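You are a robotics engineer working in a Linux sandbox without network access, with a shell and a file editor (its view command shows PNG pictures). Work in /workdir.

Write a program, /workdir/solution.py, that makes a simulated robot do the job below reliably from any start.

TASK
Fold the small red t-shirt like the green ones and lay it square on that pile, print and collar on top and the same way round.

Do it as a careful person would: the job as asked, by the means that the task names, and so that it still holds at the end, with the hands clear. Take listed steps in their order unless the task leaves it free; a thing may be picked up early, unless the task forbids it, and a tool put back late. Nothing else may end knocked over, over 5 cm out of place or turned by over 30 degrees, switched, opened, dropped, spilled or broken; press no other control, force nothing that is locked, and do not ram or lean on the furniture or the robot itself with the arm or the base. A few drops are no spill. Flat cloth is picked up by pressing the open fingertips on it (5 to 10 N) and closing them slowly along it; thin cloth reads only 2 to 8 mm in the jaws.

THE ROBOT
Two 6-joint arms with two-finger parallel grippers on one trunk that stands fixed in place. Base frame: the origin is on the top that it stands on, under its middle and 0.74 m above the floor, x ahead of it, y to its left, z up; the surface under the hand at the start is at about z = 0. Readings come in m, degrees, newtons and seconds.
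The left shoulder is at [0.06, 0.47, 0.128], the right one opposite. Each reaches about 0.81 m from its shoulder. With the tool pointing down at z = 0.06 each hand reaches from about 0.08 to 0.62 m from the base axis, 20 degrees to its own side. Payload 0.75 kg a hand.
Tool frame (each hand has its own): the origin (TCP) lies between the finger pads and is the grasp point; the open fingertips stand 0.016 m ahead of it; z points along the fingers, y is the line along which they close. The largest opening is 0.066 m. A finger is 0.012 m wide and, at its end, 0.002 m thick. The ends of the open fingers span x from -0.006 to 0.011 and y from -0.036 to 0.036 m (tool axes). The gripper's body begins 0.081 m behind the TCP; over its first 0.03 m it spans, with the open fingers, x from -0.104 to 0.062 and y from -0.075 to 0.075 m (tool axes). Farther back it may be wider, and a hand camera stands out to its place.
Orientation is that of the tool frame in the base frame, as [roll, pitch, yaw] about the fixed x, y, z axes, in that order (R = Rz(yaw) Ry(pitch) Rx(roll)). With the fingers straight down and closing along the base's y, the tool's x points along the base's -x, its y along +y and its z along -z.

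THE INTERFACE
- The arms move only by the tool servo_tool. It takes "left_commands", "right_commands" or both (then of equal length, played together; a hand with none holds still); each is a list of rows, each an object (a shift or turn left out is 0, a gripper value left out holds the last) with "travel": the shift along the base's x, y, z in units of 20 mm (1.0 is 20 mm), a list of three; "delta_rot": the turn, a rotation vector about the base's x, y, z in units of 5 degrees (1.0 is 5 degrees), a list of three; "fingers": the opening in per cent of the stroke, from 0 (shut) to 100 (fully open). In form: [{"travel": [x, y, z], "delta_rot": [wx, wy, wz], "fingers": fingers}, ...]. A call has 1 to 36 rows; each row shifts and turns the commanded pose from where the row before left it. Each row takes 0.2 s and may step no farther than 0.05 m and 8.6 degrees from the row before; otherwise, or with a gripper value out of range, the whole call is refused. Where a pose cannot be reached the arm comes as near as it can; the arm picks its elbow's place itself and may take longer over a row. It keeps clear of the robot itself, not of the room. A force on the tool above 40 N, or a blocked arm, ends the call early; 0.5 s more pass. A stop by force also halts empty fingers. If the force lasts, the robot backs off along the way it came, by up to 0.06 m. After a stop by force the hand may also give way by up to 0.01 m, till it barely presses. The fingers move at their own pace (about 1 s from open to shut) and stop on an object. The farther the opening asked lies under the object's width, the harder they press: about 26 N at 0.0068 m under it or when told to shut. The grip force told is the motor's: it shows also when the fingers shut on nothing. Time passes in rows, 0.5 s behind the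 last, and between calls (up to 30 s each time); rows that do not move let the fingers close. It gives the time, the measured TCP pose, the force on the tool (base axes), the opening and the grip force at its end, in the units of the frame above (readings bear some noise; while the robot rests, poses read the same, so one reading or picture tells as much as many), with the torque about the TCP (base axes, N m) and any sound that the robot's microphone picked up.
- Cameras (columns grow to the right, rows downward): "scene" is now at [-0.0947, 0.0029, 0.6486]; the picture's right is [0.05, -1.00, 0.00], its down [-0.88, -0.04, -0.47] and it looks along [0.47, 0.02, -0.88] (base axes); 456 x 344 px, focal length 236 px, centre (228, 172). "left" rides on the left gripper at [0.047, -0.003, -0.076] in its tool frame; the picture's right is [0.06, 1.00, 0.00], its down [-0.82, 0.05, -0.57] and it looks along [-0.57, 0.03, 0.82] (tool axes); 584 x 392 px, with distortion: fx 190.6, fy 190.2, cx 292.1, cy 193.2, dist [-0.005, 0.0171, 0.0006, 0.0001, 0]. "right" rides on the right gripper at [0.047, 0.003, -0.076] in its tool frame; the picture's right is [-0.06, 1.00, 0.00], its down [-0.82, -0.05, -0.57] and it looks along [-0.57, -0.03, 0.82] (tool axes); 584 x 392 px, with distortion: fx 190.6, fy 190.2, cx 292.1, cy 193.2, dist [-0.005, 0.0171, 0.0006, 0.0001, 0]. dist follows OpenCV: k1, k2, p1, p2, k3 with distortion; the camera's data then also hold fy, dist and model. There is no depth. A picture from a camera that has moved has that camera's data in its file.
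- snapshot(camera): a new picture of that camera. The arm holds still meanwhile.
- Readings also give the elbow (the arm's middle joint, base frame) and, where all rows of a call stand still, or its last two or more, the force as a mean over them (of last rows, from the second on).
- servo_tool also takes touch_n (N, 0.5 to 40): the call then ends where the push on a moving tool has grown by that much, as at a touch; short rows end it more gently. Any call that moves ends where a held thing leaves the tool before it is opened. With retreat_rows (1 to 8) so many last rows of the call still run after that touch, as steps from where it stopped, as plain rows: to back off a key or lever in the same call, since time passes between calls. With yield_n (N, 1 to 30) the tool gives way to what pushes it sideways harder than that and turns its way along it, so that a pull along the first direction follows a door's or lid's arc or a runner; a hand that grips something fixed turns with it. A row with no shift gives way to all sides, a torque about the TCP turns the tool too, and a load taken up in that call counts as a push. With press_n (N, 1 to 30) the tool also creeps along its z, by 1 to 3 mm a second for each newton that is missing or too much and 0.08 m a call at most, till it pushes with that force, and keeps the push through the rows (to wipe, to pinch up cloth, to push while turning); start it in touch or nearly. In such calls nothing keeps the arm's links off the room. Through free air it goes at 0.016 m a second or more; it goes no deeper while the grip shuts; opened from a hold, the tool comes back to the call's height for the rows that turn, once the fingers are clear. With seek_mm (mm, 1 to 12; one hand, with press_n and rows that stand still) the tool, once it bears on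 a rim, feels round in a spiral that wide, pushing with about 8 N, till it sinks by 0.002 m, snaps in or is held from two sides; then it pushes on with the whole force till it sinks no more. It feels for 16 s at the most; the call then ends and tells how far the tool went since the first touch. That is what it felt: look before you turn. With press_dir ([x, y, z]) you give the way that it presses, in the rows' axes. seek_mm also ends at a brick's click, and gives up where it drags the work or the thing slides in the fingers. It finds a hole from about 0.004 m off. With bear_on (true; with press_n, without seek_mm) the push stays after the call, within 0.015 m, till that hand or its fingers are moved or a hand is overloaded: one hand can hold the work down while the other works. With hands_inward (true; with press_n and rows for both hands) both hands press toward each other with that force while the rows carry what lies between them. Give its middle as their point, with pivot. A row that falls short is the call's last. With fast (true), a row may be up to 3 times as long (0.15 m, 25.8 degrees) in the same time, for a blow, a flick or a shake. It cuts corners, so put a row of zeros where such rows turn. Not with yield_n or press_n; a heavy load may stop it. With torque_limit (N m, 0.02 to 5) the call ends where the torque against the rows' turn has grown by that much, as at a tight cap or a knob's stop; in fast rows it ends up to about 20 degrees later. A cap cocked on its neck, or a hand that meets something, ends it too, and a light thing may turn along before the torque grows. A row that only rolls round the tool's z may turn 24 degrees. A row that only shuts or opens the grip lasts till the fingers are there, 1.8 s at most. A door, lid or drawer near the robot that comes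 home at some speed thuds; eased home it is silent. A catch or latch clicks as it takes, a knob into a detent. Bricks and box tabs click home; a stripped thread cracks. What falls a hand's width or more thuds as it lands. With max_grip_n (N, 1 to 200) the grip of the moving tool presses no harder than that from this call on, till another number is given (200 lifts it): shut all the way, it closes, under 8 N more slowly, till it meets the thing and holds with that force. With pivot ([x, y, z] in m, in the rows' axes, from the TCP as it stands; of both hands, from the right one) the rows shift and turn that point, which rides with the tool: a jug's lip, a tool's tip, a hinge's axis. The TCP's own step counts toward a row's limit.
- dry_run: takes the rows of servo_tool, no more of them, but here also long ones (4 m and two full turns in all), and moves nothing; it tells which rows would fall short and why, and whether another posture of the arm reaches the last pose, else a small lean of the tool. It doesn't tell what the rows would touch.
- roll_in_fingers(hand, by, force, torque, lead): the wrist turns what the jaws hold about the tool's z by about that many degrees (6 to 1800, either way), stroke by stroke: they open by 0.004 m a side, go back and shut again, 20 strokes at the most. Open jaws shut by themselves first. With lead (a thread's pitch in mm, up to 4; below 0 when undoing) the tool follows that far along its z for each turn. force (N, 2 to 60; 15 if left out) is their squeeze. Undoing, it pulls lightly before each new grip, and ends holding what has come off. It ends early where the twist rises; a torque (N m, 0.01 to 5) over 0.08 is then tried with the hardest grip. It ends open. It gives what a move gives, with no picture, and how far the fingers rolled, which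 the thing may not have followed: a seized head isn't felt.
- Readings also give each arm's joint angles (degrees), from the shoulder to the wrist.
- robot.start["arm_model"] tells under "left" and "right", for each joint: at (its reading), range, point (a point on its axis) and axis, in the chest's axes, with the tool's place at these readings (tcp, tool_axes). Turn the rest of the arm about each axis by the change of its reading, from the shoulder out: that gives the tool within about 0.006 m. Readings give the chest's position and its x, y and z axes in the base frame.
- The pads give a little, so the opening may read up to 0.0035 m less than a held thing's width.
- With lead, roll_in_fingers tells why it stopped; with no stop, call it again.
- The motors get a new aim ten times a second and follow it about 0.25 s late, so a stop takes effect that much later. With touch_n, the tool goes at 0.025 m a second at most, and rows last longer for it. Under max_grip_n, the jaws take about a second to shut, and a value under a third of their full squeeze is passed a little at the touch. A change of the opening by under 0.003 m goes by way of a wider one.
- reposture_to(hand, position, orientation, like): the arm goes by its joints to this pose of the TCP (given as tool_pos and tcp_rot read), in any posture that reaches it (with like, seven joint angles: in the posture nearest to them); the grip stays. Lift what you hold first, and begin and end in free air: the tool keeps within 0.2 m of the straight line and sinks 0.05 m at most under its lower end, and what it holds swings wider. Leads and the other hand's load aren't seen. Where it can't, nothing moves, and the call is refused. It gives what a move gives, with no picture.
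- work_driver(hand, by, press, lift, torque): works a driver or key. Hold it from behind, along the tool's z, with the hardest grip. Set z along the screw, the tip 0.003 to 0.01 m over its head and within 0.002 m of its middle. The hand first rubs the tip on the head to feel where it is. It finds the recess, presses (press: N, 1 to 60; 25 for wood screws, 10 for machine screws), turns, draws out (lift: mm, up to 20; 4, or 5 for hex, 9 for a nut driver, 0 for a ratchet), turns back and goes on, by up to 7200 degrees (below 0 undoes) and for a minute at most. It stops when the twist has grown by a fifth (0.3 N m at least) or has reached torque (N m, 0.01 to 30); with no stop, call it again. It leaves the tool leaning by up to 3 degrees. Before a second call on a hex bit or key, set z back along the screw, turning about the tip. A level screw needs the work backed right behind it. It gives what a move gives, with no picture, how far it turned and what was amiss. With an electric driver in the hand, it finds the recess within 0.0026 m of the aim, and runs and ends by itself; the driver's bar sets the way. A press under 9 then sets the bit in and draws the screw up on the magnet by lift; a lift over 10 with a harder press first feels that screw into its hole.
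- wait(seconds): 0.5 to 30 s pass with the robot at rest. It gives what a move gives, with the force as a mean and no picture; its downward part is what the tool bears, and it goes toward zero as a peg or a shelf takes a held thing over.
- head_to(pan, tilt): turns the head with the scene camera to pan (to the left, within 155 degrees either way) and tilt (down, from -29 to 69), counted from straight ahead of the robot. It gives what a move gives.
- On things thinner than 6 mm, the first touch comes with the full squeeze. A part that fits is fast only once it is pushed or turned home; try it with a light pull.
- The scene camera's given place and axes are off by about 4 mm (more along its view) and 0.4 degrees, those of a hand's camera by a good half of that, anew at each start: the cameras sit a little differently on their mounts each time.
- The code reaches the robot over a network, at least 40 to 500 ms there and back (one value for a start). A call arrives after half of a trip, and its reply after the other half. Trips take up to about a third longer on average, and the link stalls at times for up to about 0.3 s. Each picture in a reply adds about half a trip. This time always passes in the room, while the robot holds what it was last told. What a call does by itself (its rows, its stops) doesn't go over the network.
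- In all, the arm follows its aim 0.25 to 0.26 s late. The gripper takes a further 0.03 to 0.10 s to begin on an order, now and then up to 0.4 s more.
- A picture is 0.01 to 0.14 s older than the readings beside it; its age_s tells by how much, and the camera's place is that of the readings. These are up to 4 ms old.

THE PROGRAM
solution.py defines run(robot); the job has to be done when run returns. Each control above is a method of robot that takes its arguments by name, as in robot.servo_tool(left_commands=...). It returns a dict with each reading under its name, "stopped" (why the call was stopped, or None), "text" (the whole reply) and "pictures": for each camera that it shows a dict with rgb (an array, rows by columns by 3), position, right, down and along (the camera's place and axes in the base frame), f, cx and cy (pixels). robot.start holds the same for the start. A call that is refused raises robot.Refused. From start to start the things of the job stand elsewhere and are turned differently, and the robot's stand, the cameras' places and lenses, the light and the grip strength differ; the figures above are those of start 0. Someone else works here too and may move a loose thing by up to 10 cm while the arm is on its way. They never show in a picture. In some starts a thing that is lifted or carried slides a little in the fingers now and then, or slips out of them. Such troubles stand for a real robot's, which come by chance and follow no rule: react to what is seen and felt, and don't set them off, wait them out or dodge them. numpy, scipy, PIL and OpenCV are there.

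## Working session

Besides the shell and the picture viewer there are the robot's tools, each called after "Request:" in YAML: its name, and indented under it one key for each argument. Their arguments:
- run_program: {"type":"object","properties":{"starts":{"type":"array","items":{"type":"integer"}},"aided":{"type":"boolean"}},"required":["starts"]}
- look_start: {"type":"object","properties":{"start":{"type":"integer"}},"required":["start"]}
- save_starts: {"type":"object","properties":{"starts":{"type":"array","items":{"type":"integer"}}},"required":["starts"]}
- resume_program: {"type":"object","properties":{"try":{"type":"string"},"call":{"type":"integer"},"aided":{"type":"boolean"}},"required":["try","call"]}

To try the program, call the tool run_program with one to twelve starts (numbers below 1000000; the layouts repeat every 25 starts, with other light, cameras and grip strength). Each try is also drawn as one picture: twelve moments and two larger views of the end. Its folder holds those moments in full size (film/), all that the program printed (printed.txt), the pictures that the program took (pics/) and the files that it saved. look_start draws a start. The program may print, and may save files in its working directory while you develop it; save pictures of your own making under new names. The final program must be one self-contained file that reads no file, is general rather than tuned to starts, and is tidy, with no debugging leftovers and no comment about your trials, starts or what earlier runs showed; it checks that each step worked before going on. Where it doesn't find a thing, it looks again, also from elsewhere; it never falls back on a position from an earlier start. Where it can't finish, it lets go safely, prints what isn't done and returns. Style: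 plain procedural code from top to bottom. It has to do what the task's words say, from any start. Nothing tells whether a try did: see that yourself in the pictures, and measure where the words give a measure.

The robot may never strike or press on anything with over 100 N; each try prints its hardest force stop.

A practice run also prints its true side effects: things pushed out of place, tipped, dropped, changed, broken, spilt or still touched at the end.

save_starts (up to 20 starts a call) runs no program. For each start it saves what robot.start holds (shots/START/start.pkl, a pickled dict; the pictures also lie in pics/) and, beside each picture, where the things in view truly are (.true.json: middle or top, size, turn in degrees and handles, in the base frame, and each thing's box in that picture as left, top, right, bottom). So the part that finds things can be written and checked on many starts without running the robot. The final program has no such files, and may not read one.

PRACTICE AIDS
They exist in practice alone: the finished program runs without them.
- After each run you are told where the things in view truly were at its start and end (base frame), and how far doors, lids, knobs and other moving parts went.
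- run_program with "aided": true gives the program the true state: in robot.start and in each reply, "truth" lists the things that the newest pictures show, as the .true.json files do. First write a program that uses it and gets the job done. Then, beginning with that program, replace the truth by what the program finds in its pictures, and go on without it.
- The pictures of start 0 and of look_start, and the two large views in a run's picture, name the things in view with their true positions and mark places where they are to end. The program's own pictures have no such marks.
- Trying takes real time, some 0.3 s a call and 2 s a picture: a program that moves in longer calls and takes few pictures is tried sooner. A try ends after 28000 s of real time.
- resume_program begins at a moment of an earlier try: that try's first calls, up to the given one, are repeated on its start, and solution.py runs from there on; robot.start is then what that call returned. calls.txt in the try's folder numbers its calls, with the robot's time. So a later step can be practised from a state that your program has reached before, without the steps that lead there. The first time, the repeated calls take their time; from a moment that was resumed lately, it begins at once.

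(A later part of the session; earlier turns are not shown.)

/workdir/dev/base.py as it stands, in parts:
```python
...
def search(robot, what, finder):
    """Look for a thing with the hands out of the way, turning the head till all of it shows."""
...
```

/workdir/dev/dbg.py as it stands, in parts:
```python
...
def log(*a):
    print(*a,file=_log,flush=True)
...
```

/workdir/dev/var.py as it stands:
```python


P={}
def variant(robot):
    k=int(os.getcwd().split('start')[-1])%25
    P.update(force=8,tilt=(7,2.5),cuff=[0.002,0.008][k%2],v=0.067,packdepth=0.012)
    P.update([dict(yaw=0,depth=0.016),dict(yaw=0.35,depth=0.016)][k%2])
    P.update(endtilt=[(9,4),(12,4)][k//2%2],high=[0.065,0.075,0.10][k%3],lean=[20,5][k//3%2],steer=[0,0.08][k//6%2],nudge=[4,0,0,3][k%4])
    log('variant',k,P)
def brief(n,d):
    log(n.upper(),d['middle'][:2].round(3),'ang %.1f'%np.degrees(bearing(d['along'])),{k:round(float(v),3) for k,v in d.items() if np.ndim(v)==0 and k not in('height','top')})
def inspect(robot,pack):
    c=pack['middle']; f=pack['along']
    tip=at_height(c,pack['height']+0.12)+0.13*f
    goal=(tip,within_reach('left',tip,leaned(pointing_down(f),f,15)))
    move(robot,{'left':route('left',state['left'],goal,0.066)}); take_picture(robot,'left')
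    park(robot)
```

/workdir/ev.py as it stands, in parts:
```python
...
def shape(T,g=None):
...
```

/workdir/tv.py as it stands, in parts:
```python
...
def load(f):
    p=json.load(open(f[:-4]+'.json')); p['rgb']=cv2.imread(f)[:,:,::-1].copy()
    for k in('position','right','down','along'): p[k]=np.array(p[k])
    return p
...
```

View /workdir/pics/m.png

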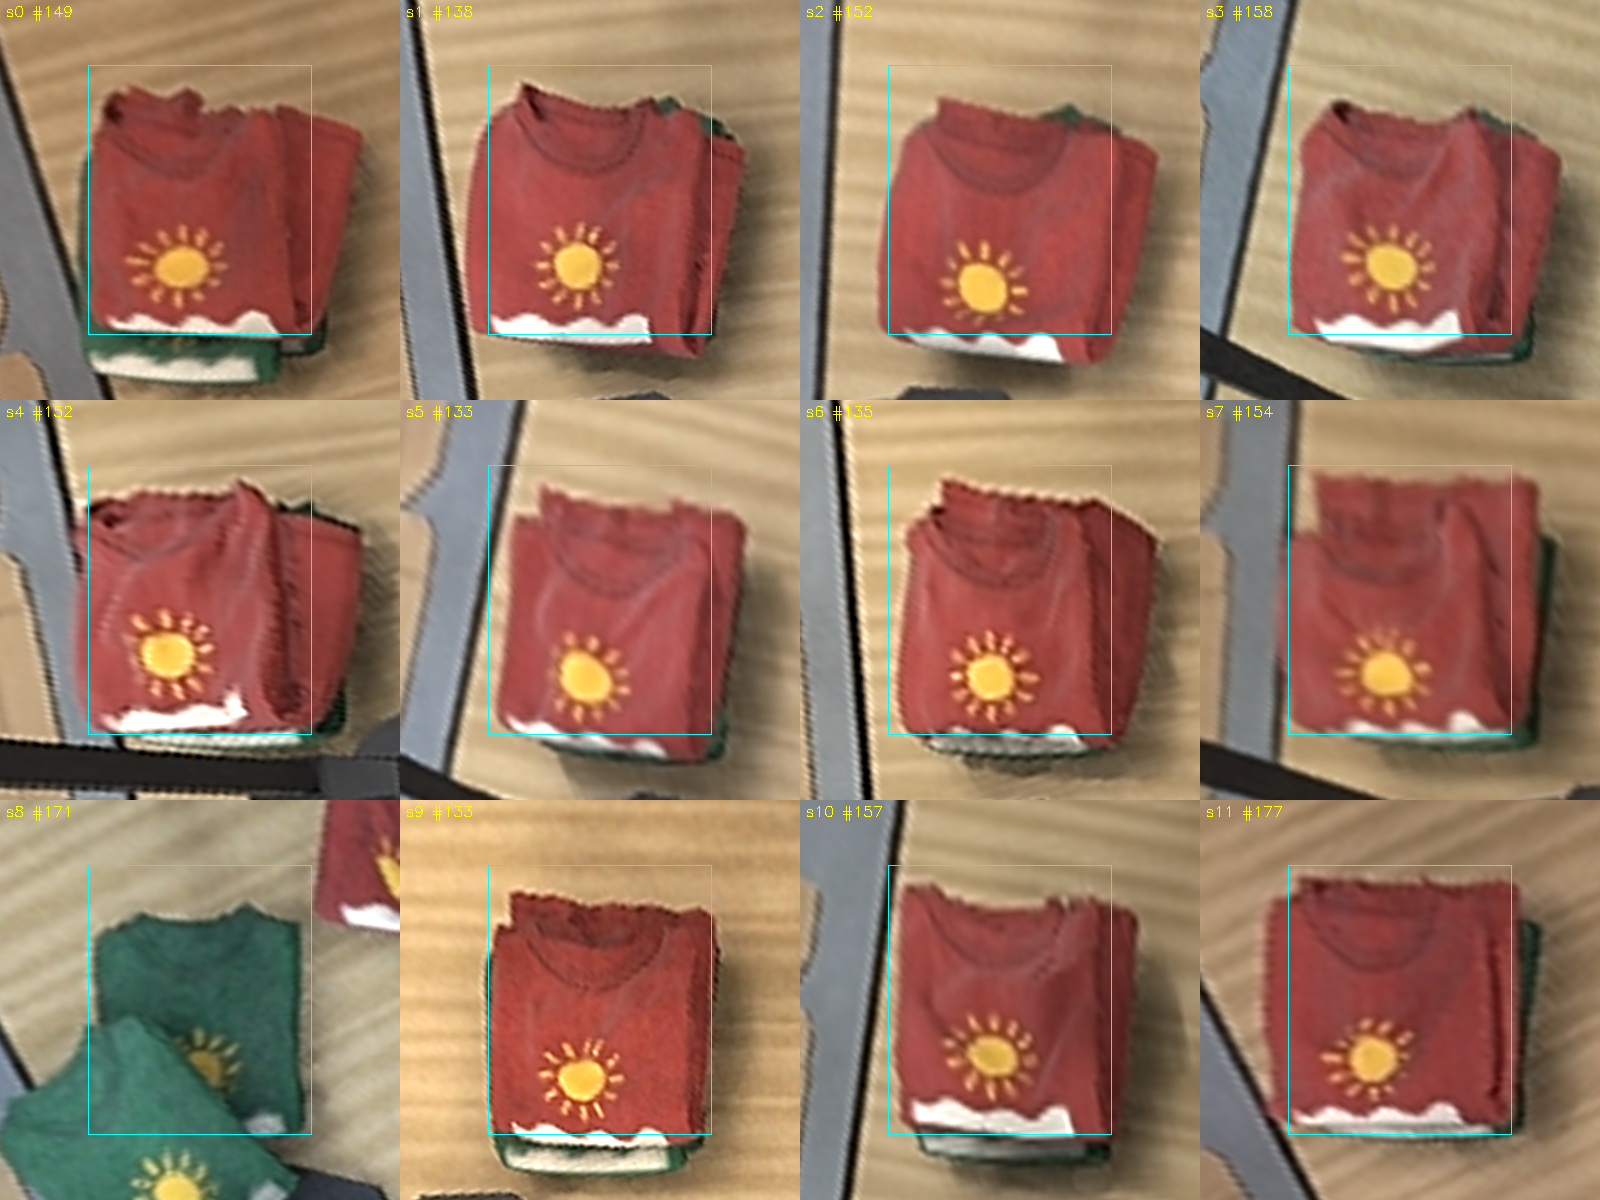

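```bash
cd /workdir && cat > ef.py <<'E'
import sys,re,glob,pickle,numpy as np
from ev import shape
for d in sorted(glob.glob(f'runs/{sys.argv[1]}_start*'),key=lambda s:int(s.split('start')[-1])):
    L=open(d+'/log.txt').read().split('\n'); R={r[0]:r for r in pickle.load(open(d+'/rec.pkl','rb'))}
    ii=[i for i,l in enumerate(L) if l.startswith('STRIP')]
    B=L[ii[-2]-1:ii[-1]]
    print(d[-7:],B[1][:60],[l[7:] for l in B if l.startswith('radius')],[l[26:52] for l in B if l.startswith('track')])
    for h in ('left','right'):
        E=[[float(v) for v in re.findall(r'-?\d+\.?\d*',l)] for l in B if l.startswith('hand_error '+h)]
        print('   ',h[0],' | '.join('%3.0f %3.0f %3.0f (%.2f)'%(e[0]+e[8],e[1]+e[9],e[2],e[6]) for e in E),'lag',[re.findall(r'lag (\[[^]]*\])',l)[h=='right'] for l in B if re.search(r'n=(10|4) .*n=(10|4) ',l)][-3:])
    print('    calls',[int(l.split()[0][1:]) for l in B if 'snapshot' in l][-7:],shape(R[int(B[-1].split()[0][1:])][4]))
E
python3 ef.py 013
```

```text
_start0 STRIP [ 0.361 -0.008] ang 177.8 {'length': 0.457, 'width': 0 ['0.193', '0.196'] [' ] [-0.012  0.    -0.001] ']
    l  -1   7  21 (0.57) |  -1  -5  14 (0.87) |  20  24  24 (0.42) | -12 -11  17 (0.43) lag ['[2 1 1]', '[ -3   5 -12]', '[ -6   1 -10]']
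    r   4  -1 -11 (1.00) |   7  -4   5 (0.94) |  12 -22  15 (0.68) |   2 -10  38 (0.54) lag ['[-1  1  3]', '[-4 -2 -9]', '[-3  0 -7]']
    calls [87, 88, 89, 91, 92, 93, 98] ang  -2.8 L 205 W 165/187 skew   2 neck 183, 10 hem 205,-10 top 43 z 12
_start1 STRIP [0.36  0.008] ang -177.8 {'length': 0.449, 'width': 0. ['0.212', '0.205'] [' ] [-0.009 -0.004 -0.002] ']
    l   9   6  -4 (0.87) |   2   1   4 (0.93) |  12  31  17 (0.33) |  -2   6  15 (0.34) lag ['[-7  2  2]', '[ 0 -2 -1]']
    r   4  -4 -11 (1.00) |   3   6  -6 (1.00) |   3 -14  12 (0.42) | -18  -0  30 (0.26) lag ['[-3 -3  6]', '[ 0  4 -3]']
    calls [85, 86, 87, 89, 90, 91, 96] ang   5.2 L 195 W 188/187 skew -11 neck 203, 18 hem 188, -7 top 37 z 12
_start2 STRIP [ 0.353 -0.001] ang -178.7 {'length': 0.447, 'width':  ['0.21', '0.192'] [' ] [-0.005  0.001 -0.004] ']
    l   3   9  12 (0.47) |   1   1  14 (0.83) |   2  15   5 (0.40) | -23 -16  29 (0.38) lag ['[-1  2 -2]', '[-6 -1 -9]']
    r   1  -3  -7 (1.00) |   4   2  -1 (1.00) |   1 -12   8 (0.48) |  -5  -6  15 (0.55) lag ['[ 0 -2 -2]', '[ -8  -3 -11]']
    calls [98, 99, 100, 102, 103, 104, 109] ang  -0.7 L 202 W 185/190 skew  -6 neck 196, 18 hem 199,-13 top 32 z 11
_start3 STRIP [0.359 0.002] ang 178.9 {'length': 0.45, 'width': 0.17 ['0.199', '0.211'] [' ] [-0.01  -0.002  0.015] ']
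    l   8   1   4 (1.00) |   0 -11   2 (1.00) |  15  16  33 (0.35) | -27 -10  47 (0.38) lag ['[ 0  3 -2]', '[ -5   1 -10]']
    r   4   1   3 (1.00) |  -3   6   4 (1.00) |  29 -12  57 (0.65) |  -1  28  40 (0.22) lag ['[ 0 -3 -1]', '[ -6  -2 -10]']
    calls [95, 96, 97, 99, 100, 101, 106] ang   4.3 L 192 W 177/183 skew  -5 neck 193,  0 hem 190,  2 top 34 z 13
_start4 STRIP [0.368 0.007] ang 174.1 {'length': 0.457, 'width': 0.1 ['0.181', '0.196'] [' ] [-0.018  0.004  0.058] ']
    l   2   9  22 (0.53) |   9   1   1 (0.91) |  23  22  63 (0.91) |  -1   0 -24 (0.21) lag ['[5 0 3]', '[ -3   2 -10]', '[ -4   0 -10]']
    r   3  -0   1 (0.96) |   6  -2  -5 (0.99) |  18 -21   5 (0.42) |  -3   0  20 (0.40) lag ['[ 3 -1  1]', '[-3 -6 -9]', '[ -5  -3 -11]']
    calls [86, 87, 88, 90, 91, 92, 97] ang  -5.9 L 193 W 189/196 skew  -9 neck 203, 22 hem 195,-19 top 48 z 13
_start5 STRIP [0.363 0.017] ang -179.4 {'length': 0.442, 'width': 0. ['0.197', '0.196'] [' ] [-0.009  0.001  0.003] ']
    l  -5   5   8 (0.73) |  -2  -5   5 (0.93) |  15  -0  43 (0.75) | -23  -3   8 (0.31) lag ['[1 0 1]', '[ -1   2 -11]', '[ -7   1 -10]']
    r  -4  -1  -6 (1.00) |  -6  23   5 (1.00) |   2  -4  -0 (0.42) |  -8  16 -14 (0.92) lag ['[0 0 1]', '[-1 -4 -7]', '[-5 -3 -9]']
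    calls [84, 85, 86, 88, 89, 90, 95] ang  -1.8 L 207 W 174/179 skew   3 neck 190, -5 hem 206, -1 top 37 z 13
_start6 STRIP [0.374 0.003] ang 177.8 {'length': 0.45, 'width': 0.17 ['0.187', '0.196'] [' ] [-0.012  0.003  0.025] ']
    l   3   3   0 (0.88) |   5  -2  10 (0.96) |  17  11  57 (0.76) |  -1  -9   2 (0.69) lag ['[ 1  2 -1]', '[ -2   2 -10]', '[ -4   0 -10]']
    r   3  -2  -4 (1.00) |  10  11   3 (0.89) |  14 -16  41 (0.80) | -18  -9  14 (0.47) lag ['[ 1 -4 -1]', '[ -3  -6 -11]', '[ -4  -2 -11]']
    calls [86, 87, 88, 90, 91, 92, 97] ang  -1.8 L 210 W 185/188 skew -10 neck 185, 20 hem 206,-22 top 38 z 13
_start7 STRIP [ 0.364 -0.004] ang 178.0 {'length': 0.454, 'width': 0 ['0.198', '0.201'] [' ] [-0.008 -0.002  0.004] ']
    l   6  11  11 (0.74) |   5  -7   6 (0.94) |   9  25   7 (0.53) | -16   2   6 (0.37) lag ['[-1  0 -1]', '[ -1   5 -13]', '[-1  2 -8]']
    r   2  -5 -11 (1.00) |  -1   4  -7 (1.00) |  19 -17  48 (0.74) | -15   2   7 (0.44) lag ['[1 1 2]', '[ -2  -1 -11]', '[ -5   1 -11]']
    calls [86, 87, 88, 90, 91, 92, 97] ang  -1.1 L 205 W 183/185 skew  -6 neck 175, 10 hem 202, -6 top 37 z 13
_start8 STRIP [0.348 0.016] ang -177.2 {'length': 0.446, 'width': 0. ['0.194', '0.201'] [' ] [-0.018  0.004  0.025] ']
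    l   1   6  -0 (0.90) |   9  11  -1 (0.84) | -18  12  30 (0.65) |  -2  13  16 (0.66) lag ['[4 0 3]', '[-4  2 -9]']
    r  -1  -6  -9 (0.99) |   3  14  10 (0.94) |   4 -17   4 (0.50) |   4  13 -16 (0.83) lag ['[0 0 1]', '[-6  0 -9]']
    calls [85, 86, 87, 89, 90, 91, 96] ang  -0.0 L 193 W 189/203 skew  -5 neck 194,  8 hem 189, -5 top 50 z 14
_start9 STRIP [0.356 0.01 ] ang -178.1 {'length': 0.45, 'width': 0.1 ['0.195', '0.191'] [' ] [-0.017  0.001 -0.022] ']
    l   3   3  -3 (0.91) |   3  -2  -6 (1.00) |  11  29   9 (0.37) |  -2  -6   8 (0.10) lag ['[-1  1 -1]', '[ -4   3 -10]', '[-5 -1 -6]']
    r  -0  -1   3 (0.76) |   4  13   2 (1.00) |   8  -6 -15 (0.31) |  -1 -40  30 (0.56) lag ['[-1 -1  0]', '[-4 -4 -8]', '[-4  0 -6]']
    calls [84, 85, 86, 88, 89, 90, 95] ang   0.8 L 204 W 181/177 skew  -1 neck 169, -2 hem 200,  5 top 36 z 13
start10 STRIP [ 0.363 -0.003] ang -175.4 {'length': 0.445, 'width':  ['0.212', '0.198'] [' ] [-0.    -0.     0.006] ']
    l   4  -2  12 (0.91) |   3   7   9 (0.87) |  25  16  55 (0.60) |   2 -19 -44 (0.66) lag ['[ 1  4 -5]', '[-5  0 -9]']
    r   6  -0   1 (1.00) |   8  -8  -4 (0.94) |   6 -16  -6 (0.39) |  -2 -12   3 (0.57) lag ['[-2 -2 -2]', '[ -8  -1 -10]']
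    calls [107, 108, 109, 111, 112, 113, 118] ang   2.3 L 196 W 178/184 skew   2 neck 189, 14 hem 193,-17 top 37 z 13
start11 STRIP [0.363 0.009] ang -177.4 {'length': 0.448, 'width': 0. ['0.209', '0.198'] [' ] [-0.004 -0.    -0.02 ] ']
    l   9   1   2 (0.91) |   7   5   2 (0.91) |   4  19   5 (0.34) |  -4   6  13 (0.25) lag ['[-2  4 -4]', '[ -8   1 -11]']
    r   8   1   3 (1.00) |   5  10  -2 (1.00) |  10  -9  36 (0.55) |  -7 -19  12 (0.56) lag ['[-1 -4 -4]', '[ -5   0 -12]']
    calls [105, 106, 107, 109, 110, 111, 116] ang   5.8 L 202 W 187/187 skew  -2 neck 193, 12 hem 197,-11 top 37 z 11
```

```bash
cd /workdir && cat build.sh && cat dev/base.py
```

```text
cat dev/base.py dev/fold.py dev/var.py dev/dbg.py > solution.py; python3 -m py_compile solution.py && echo built; date
"""Fold the red t-shirt like the green ones and lay it on their pile."""
import cv2
import numpy as np
from scipy.ndimage import map_coordinates
from scipy.optimize import least_squares
from scipy.spatial.transform import Rotation

SIDE = {"left": 1, "right": -1}
HAND = {1: "left", -1: "right"}
UP = np.array([0.0, 0.0, 1.0])
TIP = 0.016            # the fingertips stand this far ahead of the TCP
WRIST = 0.216          # from the fingertips back to the wrist's middle
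ARM = 0.606            # from the shoulder to the wrist, stretched out
CELL = 0.002           # cell size of the top view of the table
MAP = np.stack(np.broadcast_arrays(*np.ogrid[0:0.85:CELL, -0.6:0.95:CELL], 0.0), axis=-1)

state = {}             # the last readings and each hand's commanded pose


# ---------------------------------------------------------------- geometry

def unit(vector):
    return vector / np.linalg.norm(vector)


def at_height(point, z):
    return np.array([point[0], point[1], z])


def heading(angle):
    return np.array([np.cos(angle), np.sin(angle), 0.0])


def pointing_down(facing):
    """Fingers down, closing across `facing`, with the hand's camera looking along it."""
    return Rotation.from_matrix(np.column_stack([-facing, np.cross(UP, facing), -UP]))


def leaned(turn, toward, degrees):
    """Swing the fingertips toward a level direction."""
    return Rotation.from_rotvec(np.cross(toward, UP) * np.radians(degrees)) * turn


def shoulder(hand):
    return state["shoulder"][hand]


def reachable(hand, tip, turn):
    """Whether the arm takes this pose with both its elbow and its wrist well short of straight."""
    fingers = turn.apply(UP)
    arm = tip - WRIST * fingers - shoulder(hand)
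    stretch = np.linalg.norm(arm)
    if not 0.17 < stretch < ARM - 0.02:
        return False
    forearm_slope = np.arccos(stretch / ARM) - np.arcsin(arm[2] / stretch)
    return fingers @ (np.sin(forearm_slope) * unit(at_height(arm, 0)) + np.cos(forearm_slope) * UP) < -0.2


def within_reach(hand, tip, turn, toward=None):
    """Lean the tool, along its arm's direction unless told another, as little as the arm needs."""
    if toward is None:
        toward = unit(at_height(tip - shoulder(hand), 0))
    for degrees in sorted(range(-60, 61), key=abs):
        if reachable(hand, tip, leaned(turn, toward, degrees)):
            return leaned(turn, toward, degrees)
    raise RuntimeError("the shirt is out of reach")


# ---------------------------------------------------------------- moving

def measured(hand):
    """Fingertip position and tool orientation, as the motors read them."""
    turn = Rotation.from_euler("xyz", state["reading"][hand + "_tcp_rot"], degrees=True)
    return np.array(state["reading"][hand + "_tool_pos"]) + TIP * turn.apply(UP), turn


def opening(hand):
    return state["reading"][hand + "_width"]


def move(robot, paths, step=0.045, rest=0, **options):
    """Take the hands together through their lists of (fingertip, orientation, opening)."""
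    rows = {hand: [] for hand in paths}
    for goals in zip(*paths.values()):
        shifts, spins = {}, {}
        for hand, (tip, turn, _) in zip(paths, goals):
            last_tip, last_turn = state[hand]
            shifts[hand] = tip - last_tip - TIP * (turn.apply(UP) - last_turn.apply(UP))
            spins[hand] = (turn * last_turn.inv()).as_rotvec(degrees=True)
            state[hand] = (tip, turn)
        count = 1 + int(max(max(np.linalg.norm(shifts[hand]) / step, np.linalg.norm(spins[hand]) / 8.4)
                            for hand in paths))
        for hand, (_, _, width) in zip(paths, goals):
            row = {"travel": (shifts[hand] / count / 0.02).tolist(), "delta_rot": (spins[hand] / count / 5).tolist()}
            if width is not None:
                row["fingers"] = float(np.clip(100 * width / 0.066, 0, 100))
            rows[hand] += [row] * count
    for hand in paths:
        rows[hand] += [{}] * rest
    for first in range(0, max(map(len, rows.values())), 36):
        reply = robot.servo_tool(**{hand + "_commands": rows[hand][first:first + 36] for hand in paths}, **options)
        state["reading"] = reply
        if reply["stopped"]:
            break
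    arrived = not reply["stopped"] and all(np.linalg.norm(measured(hand)[0] - state[hand][0]) < 0.04 for hand in paths)
    if not arrived:
        for hand in paths:
            state[hand] = measured(hand)
    return arrived


def set_fingers(robot, hands, widths, rest=0):
    move(robot, {hand: [(*state[hand], width) for width in widths] for hand in hands}, rest=rest)


def park(robot):
    """Raise the hands and take them to the sides, out of the scene camera's way."""
    paths = {}
    for hand, side in SIDE.items():
        tip, turn = state[hand]
        above = at_height(tip, max(tip[2], 0.13))
        aside = np.array([0.38, side * 0.42, 0.30])
        paths[hand] = [(above, within_reach(hand, above, turn), None)]
        paths[hand] += route(hand, paths[hand][0], (aside, pointing_down(heading(0))), None)
    move(robot, paths)
    for hand in SIDE:
        state[hand] = tip, turn = paths[hand][-1][:2]
        state["reading"] = robot.reposture_to(hand=hand, position=(tip - TIP * turn.apply(UP)).tolist(),
                                              orientation=turn.as_euler("xyz", degrees=True).tolist(),
                                              like=[10, 0, 0, 80, 0, 105, 10])


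def wrist_roll(hand, tip, turn):
    """The tool's turn about the vertical, counted from the arm's own direction, and its lean."""
    lean = Rotation.align_vectors([turn.apply(UP)], [-UP])[0]
    facing = (lean.inv() * turn).apply([-1, 0, 0])
    outward = tip - shoulder(hand)
    return np.arctan2(np.cross(outward, facing)[2], outward @ facing), lean.as_rotvec()


def route(hand, start, goal, width, count=8):
    """Waypoints along a straight line that turn the wrist the way round that it can go."""
    roll_a, lean_a = wrist_roll(hand, *start[:2])
    roll_b, lean_b = wrist_roll(hand, *goal[:2])
    path = []
    for t in np.linspace(0, 1, count + 1)[1:]:
        tip = start[0] + t * (goal[0] - start[0])
        outward = tip - shoulder(hand)
        facing = heading(np.arctan2(outward[1], outward[0]) + roll_a + t * (roll_b - roll_a))
        turn = Rotation.from_rotvec(lean_a + t * (lean_b - lean_a)) * pointing_down(facing)
        path.append((tip, within_reach(hand, tip, turn), width))
    return path


# ---------------------------------------------------------------- seeing

def redness(rgb):
    r, g, b = cv2.split(cv2.GaussianBlur(rgb.astype(np.float32), (0, 0), 0.6))
    return (r - 2 * g + np.minimum(b, g)) / (r + 15) - 0.2


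def greenness(rgb):
    r, g, b = cv2.split(cv2.GaussianBlur(rgb.astype(np.float32), (0, 0), 0.6))
    return (g - np.maximum(r, 1.08 * b)) / (g + 15) - 0.01


def woodiness(rgb):
    r, g, b = cv2.split(cv2.GaussianBlur(rgb.astype(np.float32), (0, 0), 0.8))
    warm = (r > 1.15 * b) & (r > g) & (redness(rgb) < 0)
    warm &= g > 0.5 * np.percentile(np.append(g[warm], 100), 80)
    blueness = b / (r + 1)
    return (warm & (np.abs(blueness / np.median(np.append(blueness[warm], 0.6)) - 1) < 0.27)).astype(np.float32) - 0.5


def pixels_of(picture, points):
    """Where points of the base frame show in a picture of the scene camera."""
    offset = points - picture["position"]
    depth = np.maximum(offset @ picture["along"], 1e-3)
    return np.stack([picture["cx"] + picture["f"] * (offset @ picture["right"]) / depth,
                     picture["cy"] + picture["f"] * (offset @ picture["down"]) / depth], axis=-1)


def rays_of(picture, pixels):
    lens = np.array([[picture["f"], 0, picture["cx"]], [0, picture.get("fy", picture["f"]), picture["cy"]], [0, 0, 1]])
    flat = cv2.undistortPoints(np.array(pixels, float).reshape(-1, 1, 2), lens,
                               np.array(picture.get("dist", np.zeros(5)), float))[:, 0]
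    return flat[:, :1] * picture["right"] + flat[:, 1:] * picture["down"] + picture["along"]


def take_picture(robot, camera):
    return robot.snapshot(camera=camera)["pictures"][camera]


def from_above(picture, score, height):
    """Where a score of the scene picture is positive, drawn on the level plane at that height."""
    pixels = pixels_of(picture, MAP + height * UP).astype(np.float32)
    return (cv2.remap(score, pixels, None, cv2.INTER_LINEAR, borderValue=-1) > 0).astype(np.uint8)


def largest_blot(mask):
    mask = cv2.morphologyEx(mask, cv2.MORPH_OPEN, np.ones((3, 3)))
    return max(cv2.findContours(mask, cv2.RETR_EXTERNAL, cv2.CHAIN_APPROX_NONE)[0], key=cv2.contourArea, default=None)


def patch_of(mask, height):
    """The largest blot of a top view: its cells, its outline and a map of distances to that outline."""
    contour = largest_blot(mask)
    if contour is None or cv2.contourArea(contour) * CELL ** 2 < 0.012:
        return None
    mask = cv2.drawContours(np.zeros_like(mask), [contour], 0, 1, -1)
    outside = cv2.distanceTransform(1 - mask, cv2.DIST_L2, 5)
    inside = cv2.distanceTransform(mask, cv2.DIST_L2, 5)
    distance = cv2.GaussianBlur(np.where(mask, 0.5 - inside, outside - 0.5) * CELL, (0, 0), 1.2)
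    return {"middle": MAP[mask > 0].mean(axis=0), "outline": MAP[contour[:, 0, 1], contour[:, 0, 0]],
            "distance": distance, "height": height}


def red_patch(picture, height):
    return patch_of(from_above(picture, redness(picture["rgb"]), height), height)


def footprint(picture, score, bottom, top):
    """The plan of a thick, convex thing: what its silhouettes at its bottom and at its top have in common."""
    common = np.ones(MAP.shape[:2], np.uint8)
    for height in (bottom, top):
        contour = largest_blot(from_above(picture, score, height))
        if contour is None:
            return None
        common &= cv2.fillConvexPoly(np.zeros_like(common), cv2.convexHull(contour), 1)
    return patch_of(common, (bottom + top) / 2)


def rectangle(patch, roughly):
    """Middle, axes and size of a folded shirt whose collar lies roughly in the given direction."""
    rim = patch["outline"] - patch["middle"]
    angles = np.arctan2(roughly[1], roughly[0]) + np.radians(np.arange(-45, 45))
    angle = min(angles, key=lambda a: np.ptp(rim @ heading(a)) * np.ptp(rim @ heading(a + np.pi / 2)))
    for _ in range(2):
        u, v = rim @ heading(angle), rim @ heading(angle + np.pi / 2)
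        sides = [(np.abs(u) < 0.33 * np.ptp(u)) & (sign * v > 0) for sign in (1, -1)]
        angle += np.mean([np.polyfit(u[side], v[side], 1)[0] for side in sides])
    along, across = heading(angle), heading(angle + np.pi / 2)
    left, right = (np.mean(rim[side] @ across) for side in sides)
    low, high = np.percentile(rim @ along, [4, 99.5])
    return {"middle": patch["middle"] + (low + high) / 2 * along + (left + right) / 2 * across,
            "along": along, "across": across, "length": high - low + CELL, "width": left - right + CELL}


def green_pile(picture, top):
    """The pile's rectangle; its collar is at the end away from the print."""
    score = greenness(picture["rgb"])
    patch = footprint(picture, score, 0.2 * top, 0.85 * top)
    if patch is None:
        return None
    printed = from_above(picture, -score, top) & (patch["distance"] < -0.008)
    if printed.sum() < 50:
        return None
    return dict(patch, **rectangle(patch, patch["middle"] - MAP[printed > 0].mean(axis=0)), top=top)


def distance_to(patch, points):
    """Distance from a patch's outline: below zero inside it."""
    cells = (points - MAP[0, 0])[:, :2].T / CELL
    return map_coordinates(patch["distance"], cells, order=1, mode="nearest", output=float)


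def search(robot, what, finder):
    """Look for a thing with the hands out of the way, turning the head till all of it shows."""
    if any(state[hand][0][2] < 0.27 for hand in SIDE):
        park(robot)
    for pan, tilt in ((12, 55), (-15, 55), (38, 50), (5, 40)):
        if np.abs(np.subtract(state["reading"]["head pan, tilt"], (pan, tilt))).max() > 2:
            state["reading"] = robot.head_to(pan=pan, tilt=tilt)
        state["scene"] = picture = take_picture(robot, "scene")
        found = finder(picture)
        if found is not None:
            pixels = pixels_of(picture, found["outline"] + found["height"] * UP)
            if (pixels > 6).all() and (pixels < np.array(picture["rgb"].shape[1::-1]) - 7).all():
                return found
    raise RuntimeError(what + " is not in view")


def find_shirt(robot, height):
    return search(robot, "the red shirt", lambda picture: red_patch(picture, height))


def spread_shirt(patch):
    """Axes and landmarks of the spread shirt, found from its mirror symmetry."""
    middle = patch["middle"]
    rim = patch["outline"] - middle

    def asymmetry(angle):
        across = np.cross(UP, heading(angle))
        return np.abs(distance_to(patch, middle + rim - 2 * np.outer(rim @ across, across))).mean()

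    angle = min(np.radians(np.arange(-90, 90, 0.5)), key=asymmetry)
    along = heading(angle)
    across = np.cross(UP, along)
    if rim[np.argmax(np.abs(rim @ across))] @ along < 0:
        along, across = -along, -across
    u, v = rim @ along, rim @ across
    hem = np.median(u[(u < 0) & (np.abs(v) < 0.5 * v.max())]) - CELL / 2
    half_width = np.median(np.abs(v[(u > 0.8 * hem) & (u < 0.2 * hem)])) + CELL / 2
    return {**patch, "hem": at_height(middle + hem * along, 0), "along": along, "across": across,
            "length": u.max() - hem, "half_width": half_width, "span": np.ptp(v), "asymmetry": asymmetry(angle)}


def edge_along(patch, start, direction):
    """Where a line from a point inside a patch leaves it."""
    line = start + np.outer(np.arange(0, 0.5, 0.001), direction)
    inside = np.flatnonzero(distance_to(patch, line) < 0)
    if len(inside) == 0:
        raise RuntimeError("the shirt does not lie as expected")
    return at_height(line[inside[-1]], 0)


def rim_rays(picture):
    """Sight lines to the places where red cloth borders on the bare table."""
    score = redness(picture["rgb"])
    red = cv2.morphologyEx((score > 0).astype(np.uint8), cv2.MORPH_OPEN, np.ones((3, 3)))
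    wood = woodiness(picture["rgb"]) > 0
    other = cv2.morphologyEx((~wood & (red == 0)).astype(np.uint8), cv2.MORPH_OPEN, np.ones((2, 2)))
    other[[0, -1]] = other[:, [0, -1]] = 1
    rim = (red > cv2.erode(red, np.ones((3, 3)))) & (cv2.dilate(other, np.ones((7, 7))) == 0)
    slope = np.stack(np.gradient(score), axis=-1)[rim]
    refined = np.argwhere(rim) - np.clip(slope * (score[rim] / ((slope ** 2).sum(axis=1) + 1e-6))[:, None], -1, 1)
    return rays_of(picture, refined[::1 + len(refined) // 400, ::-1]) if len(refined) >= 30 else None


def hand_error(robot, hand, patch, spot):
    """How far the hand truly is from its reading: match the shirt's outline in its camera to the scene's."""
    picture = take_picture(robot, hand)
    rays = rim_rays(picture)
    if rays is None:
        return None
    tip = measured(hand)[0]

    def rim(error):
        spin = Rotation.from_rotvec(error[3:])
        eye = tip + error[:3] + spin.apply(picture["position"] - tip)
        turned = spin.apply(rays)
        depth = (patch["height"] - eye[2]) / np.minimum(turned[:, 2], -0.1)
        return eye + turned * depth[:, None], 0.002 + 0.05 * depth ** 2

    def misfit(error):
        points, blur = rim(error)
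        terms = distance_to(patch, points) / blur
        return np.concatenate([terms / (1 + terms ** 2) ** 0.3, error[:3] / 0.004, error[3:] / 0.02])

    error = least_squares(misfit, np.zeros(6), x_scale=[0.005] * 3 + [0.03] * 3, max_nfev=30).x
    points, blur = rim(error)
    matched = np.mean(np.abs(distance_to(patch, points)) < 2 * blur)
    near = points[(np.linalg.norm(points - spot, axis=1) < 0.05) & (np.abs(distance_to(patch, points)) < 0.015)]
    local = least_squares(lambda shift: np.append(distance_to(patch, near + at_height(shift, 0)), shift), [0.0, 0.0],
                          x_scale=0.005, max_nfev=10).x
    log("hand_error", hand, np.round(error[:3] * 1000, 1), np.round(np.degrees(error[3:]), 1), round(matched, 2), len(near), np.round(local * 1000, 1))
    if matched < 0.55 or np.linalg.norm(error[:3]) > 0.045:
        return None
    return error[:3] + at_height(local, 0), Rotation.from_rotvec(error[3:])


def shifted(points, pivot, shift):
    """Points after a slide over the table; `shift` is x, y and a turn about the pivot."""
    return pivot + at_height(shift, 0) + Rotation.from_rotvec(shift[2] * UP).apply(points - pivot)


def track(picture, patch, pivot, out, guess):
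    """How the part of the shirt that stays on the table, inside the pivot, has slid since `patch` was seen."""
    rays = rim_rays(picture)
    if rays is None:
        return guess
    seen = picture["position"] + rays * ((patch["height"] - picture["position"][2]) / rays[:, 2:])

    def misfit(shift, scale):
        before = pivot + Rotation.from_rotvec(-shift[2] * UP).apply(seen - pivot - at_height(shift, 0))
        terms = distance_to(patch, before) / scale
        return np.concatenate([terms / (1 + terms ** 2) ** 0.4, (shift - guess) / [0.02, 0.02, 0.05]])

    shift = guess
    seen = seen[(seen - shifted(pivot, pivot, guess)) @ Rotation.from_rotvec(guess[2] * UP).apply(out) < -0.02]
    for scale in (0.02, 0.006, 0.002):
        shift = least_squares(misfit, shift, args=(scale,), x_scale=[0.01, 0.01, 0.05], max_nfev=20).x
    log("track", np.round(guess, 3), np.round(shift, 3), len(seen), np.mean(np.abs(misfit(shift, 0.002)) < 1).round(2))
    return shift
```

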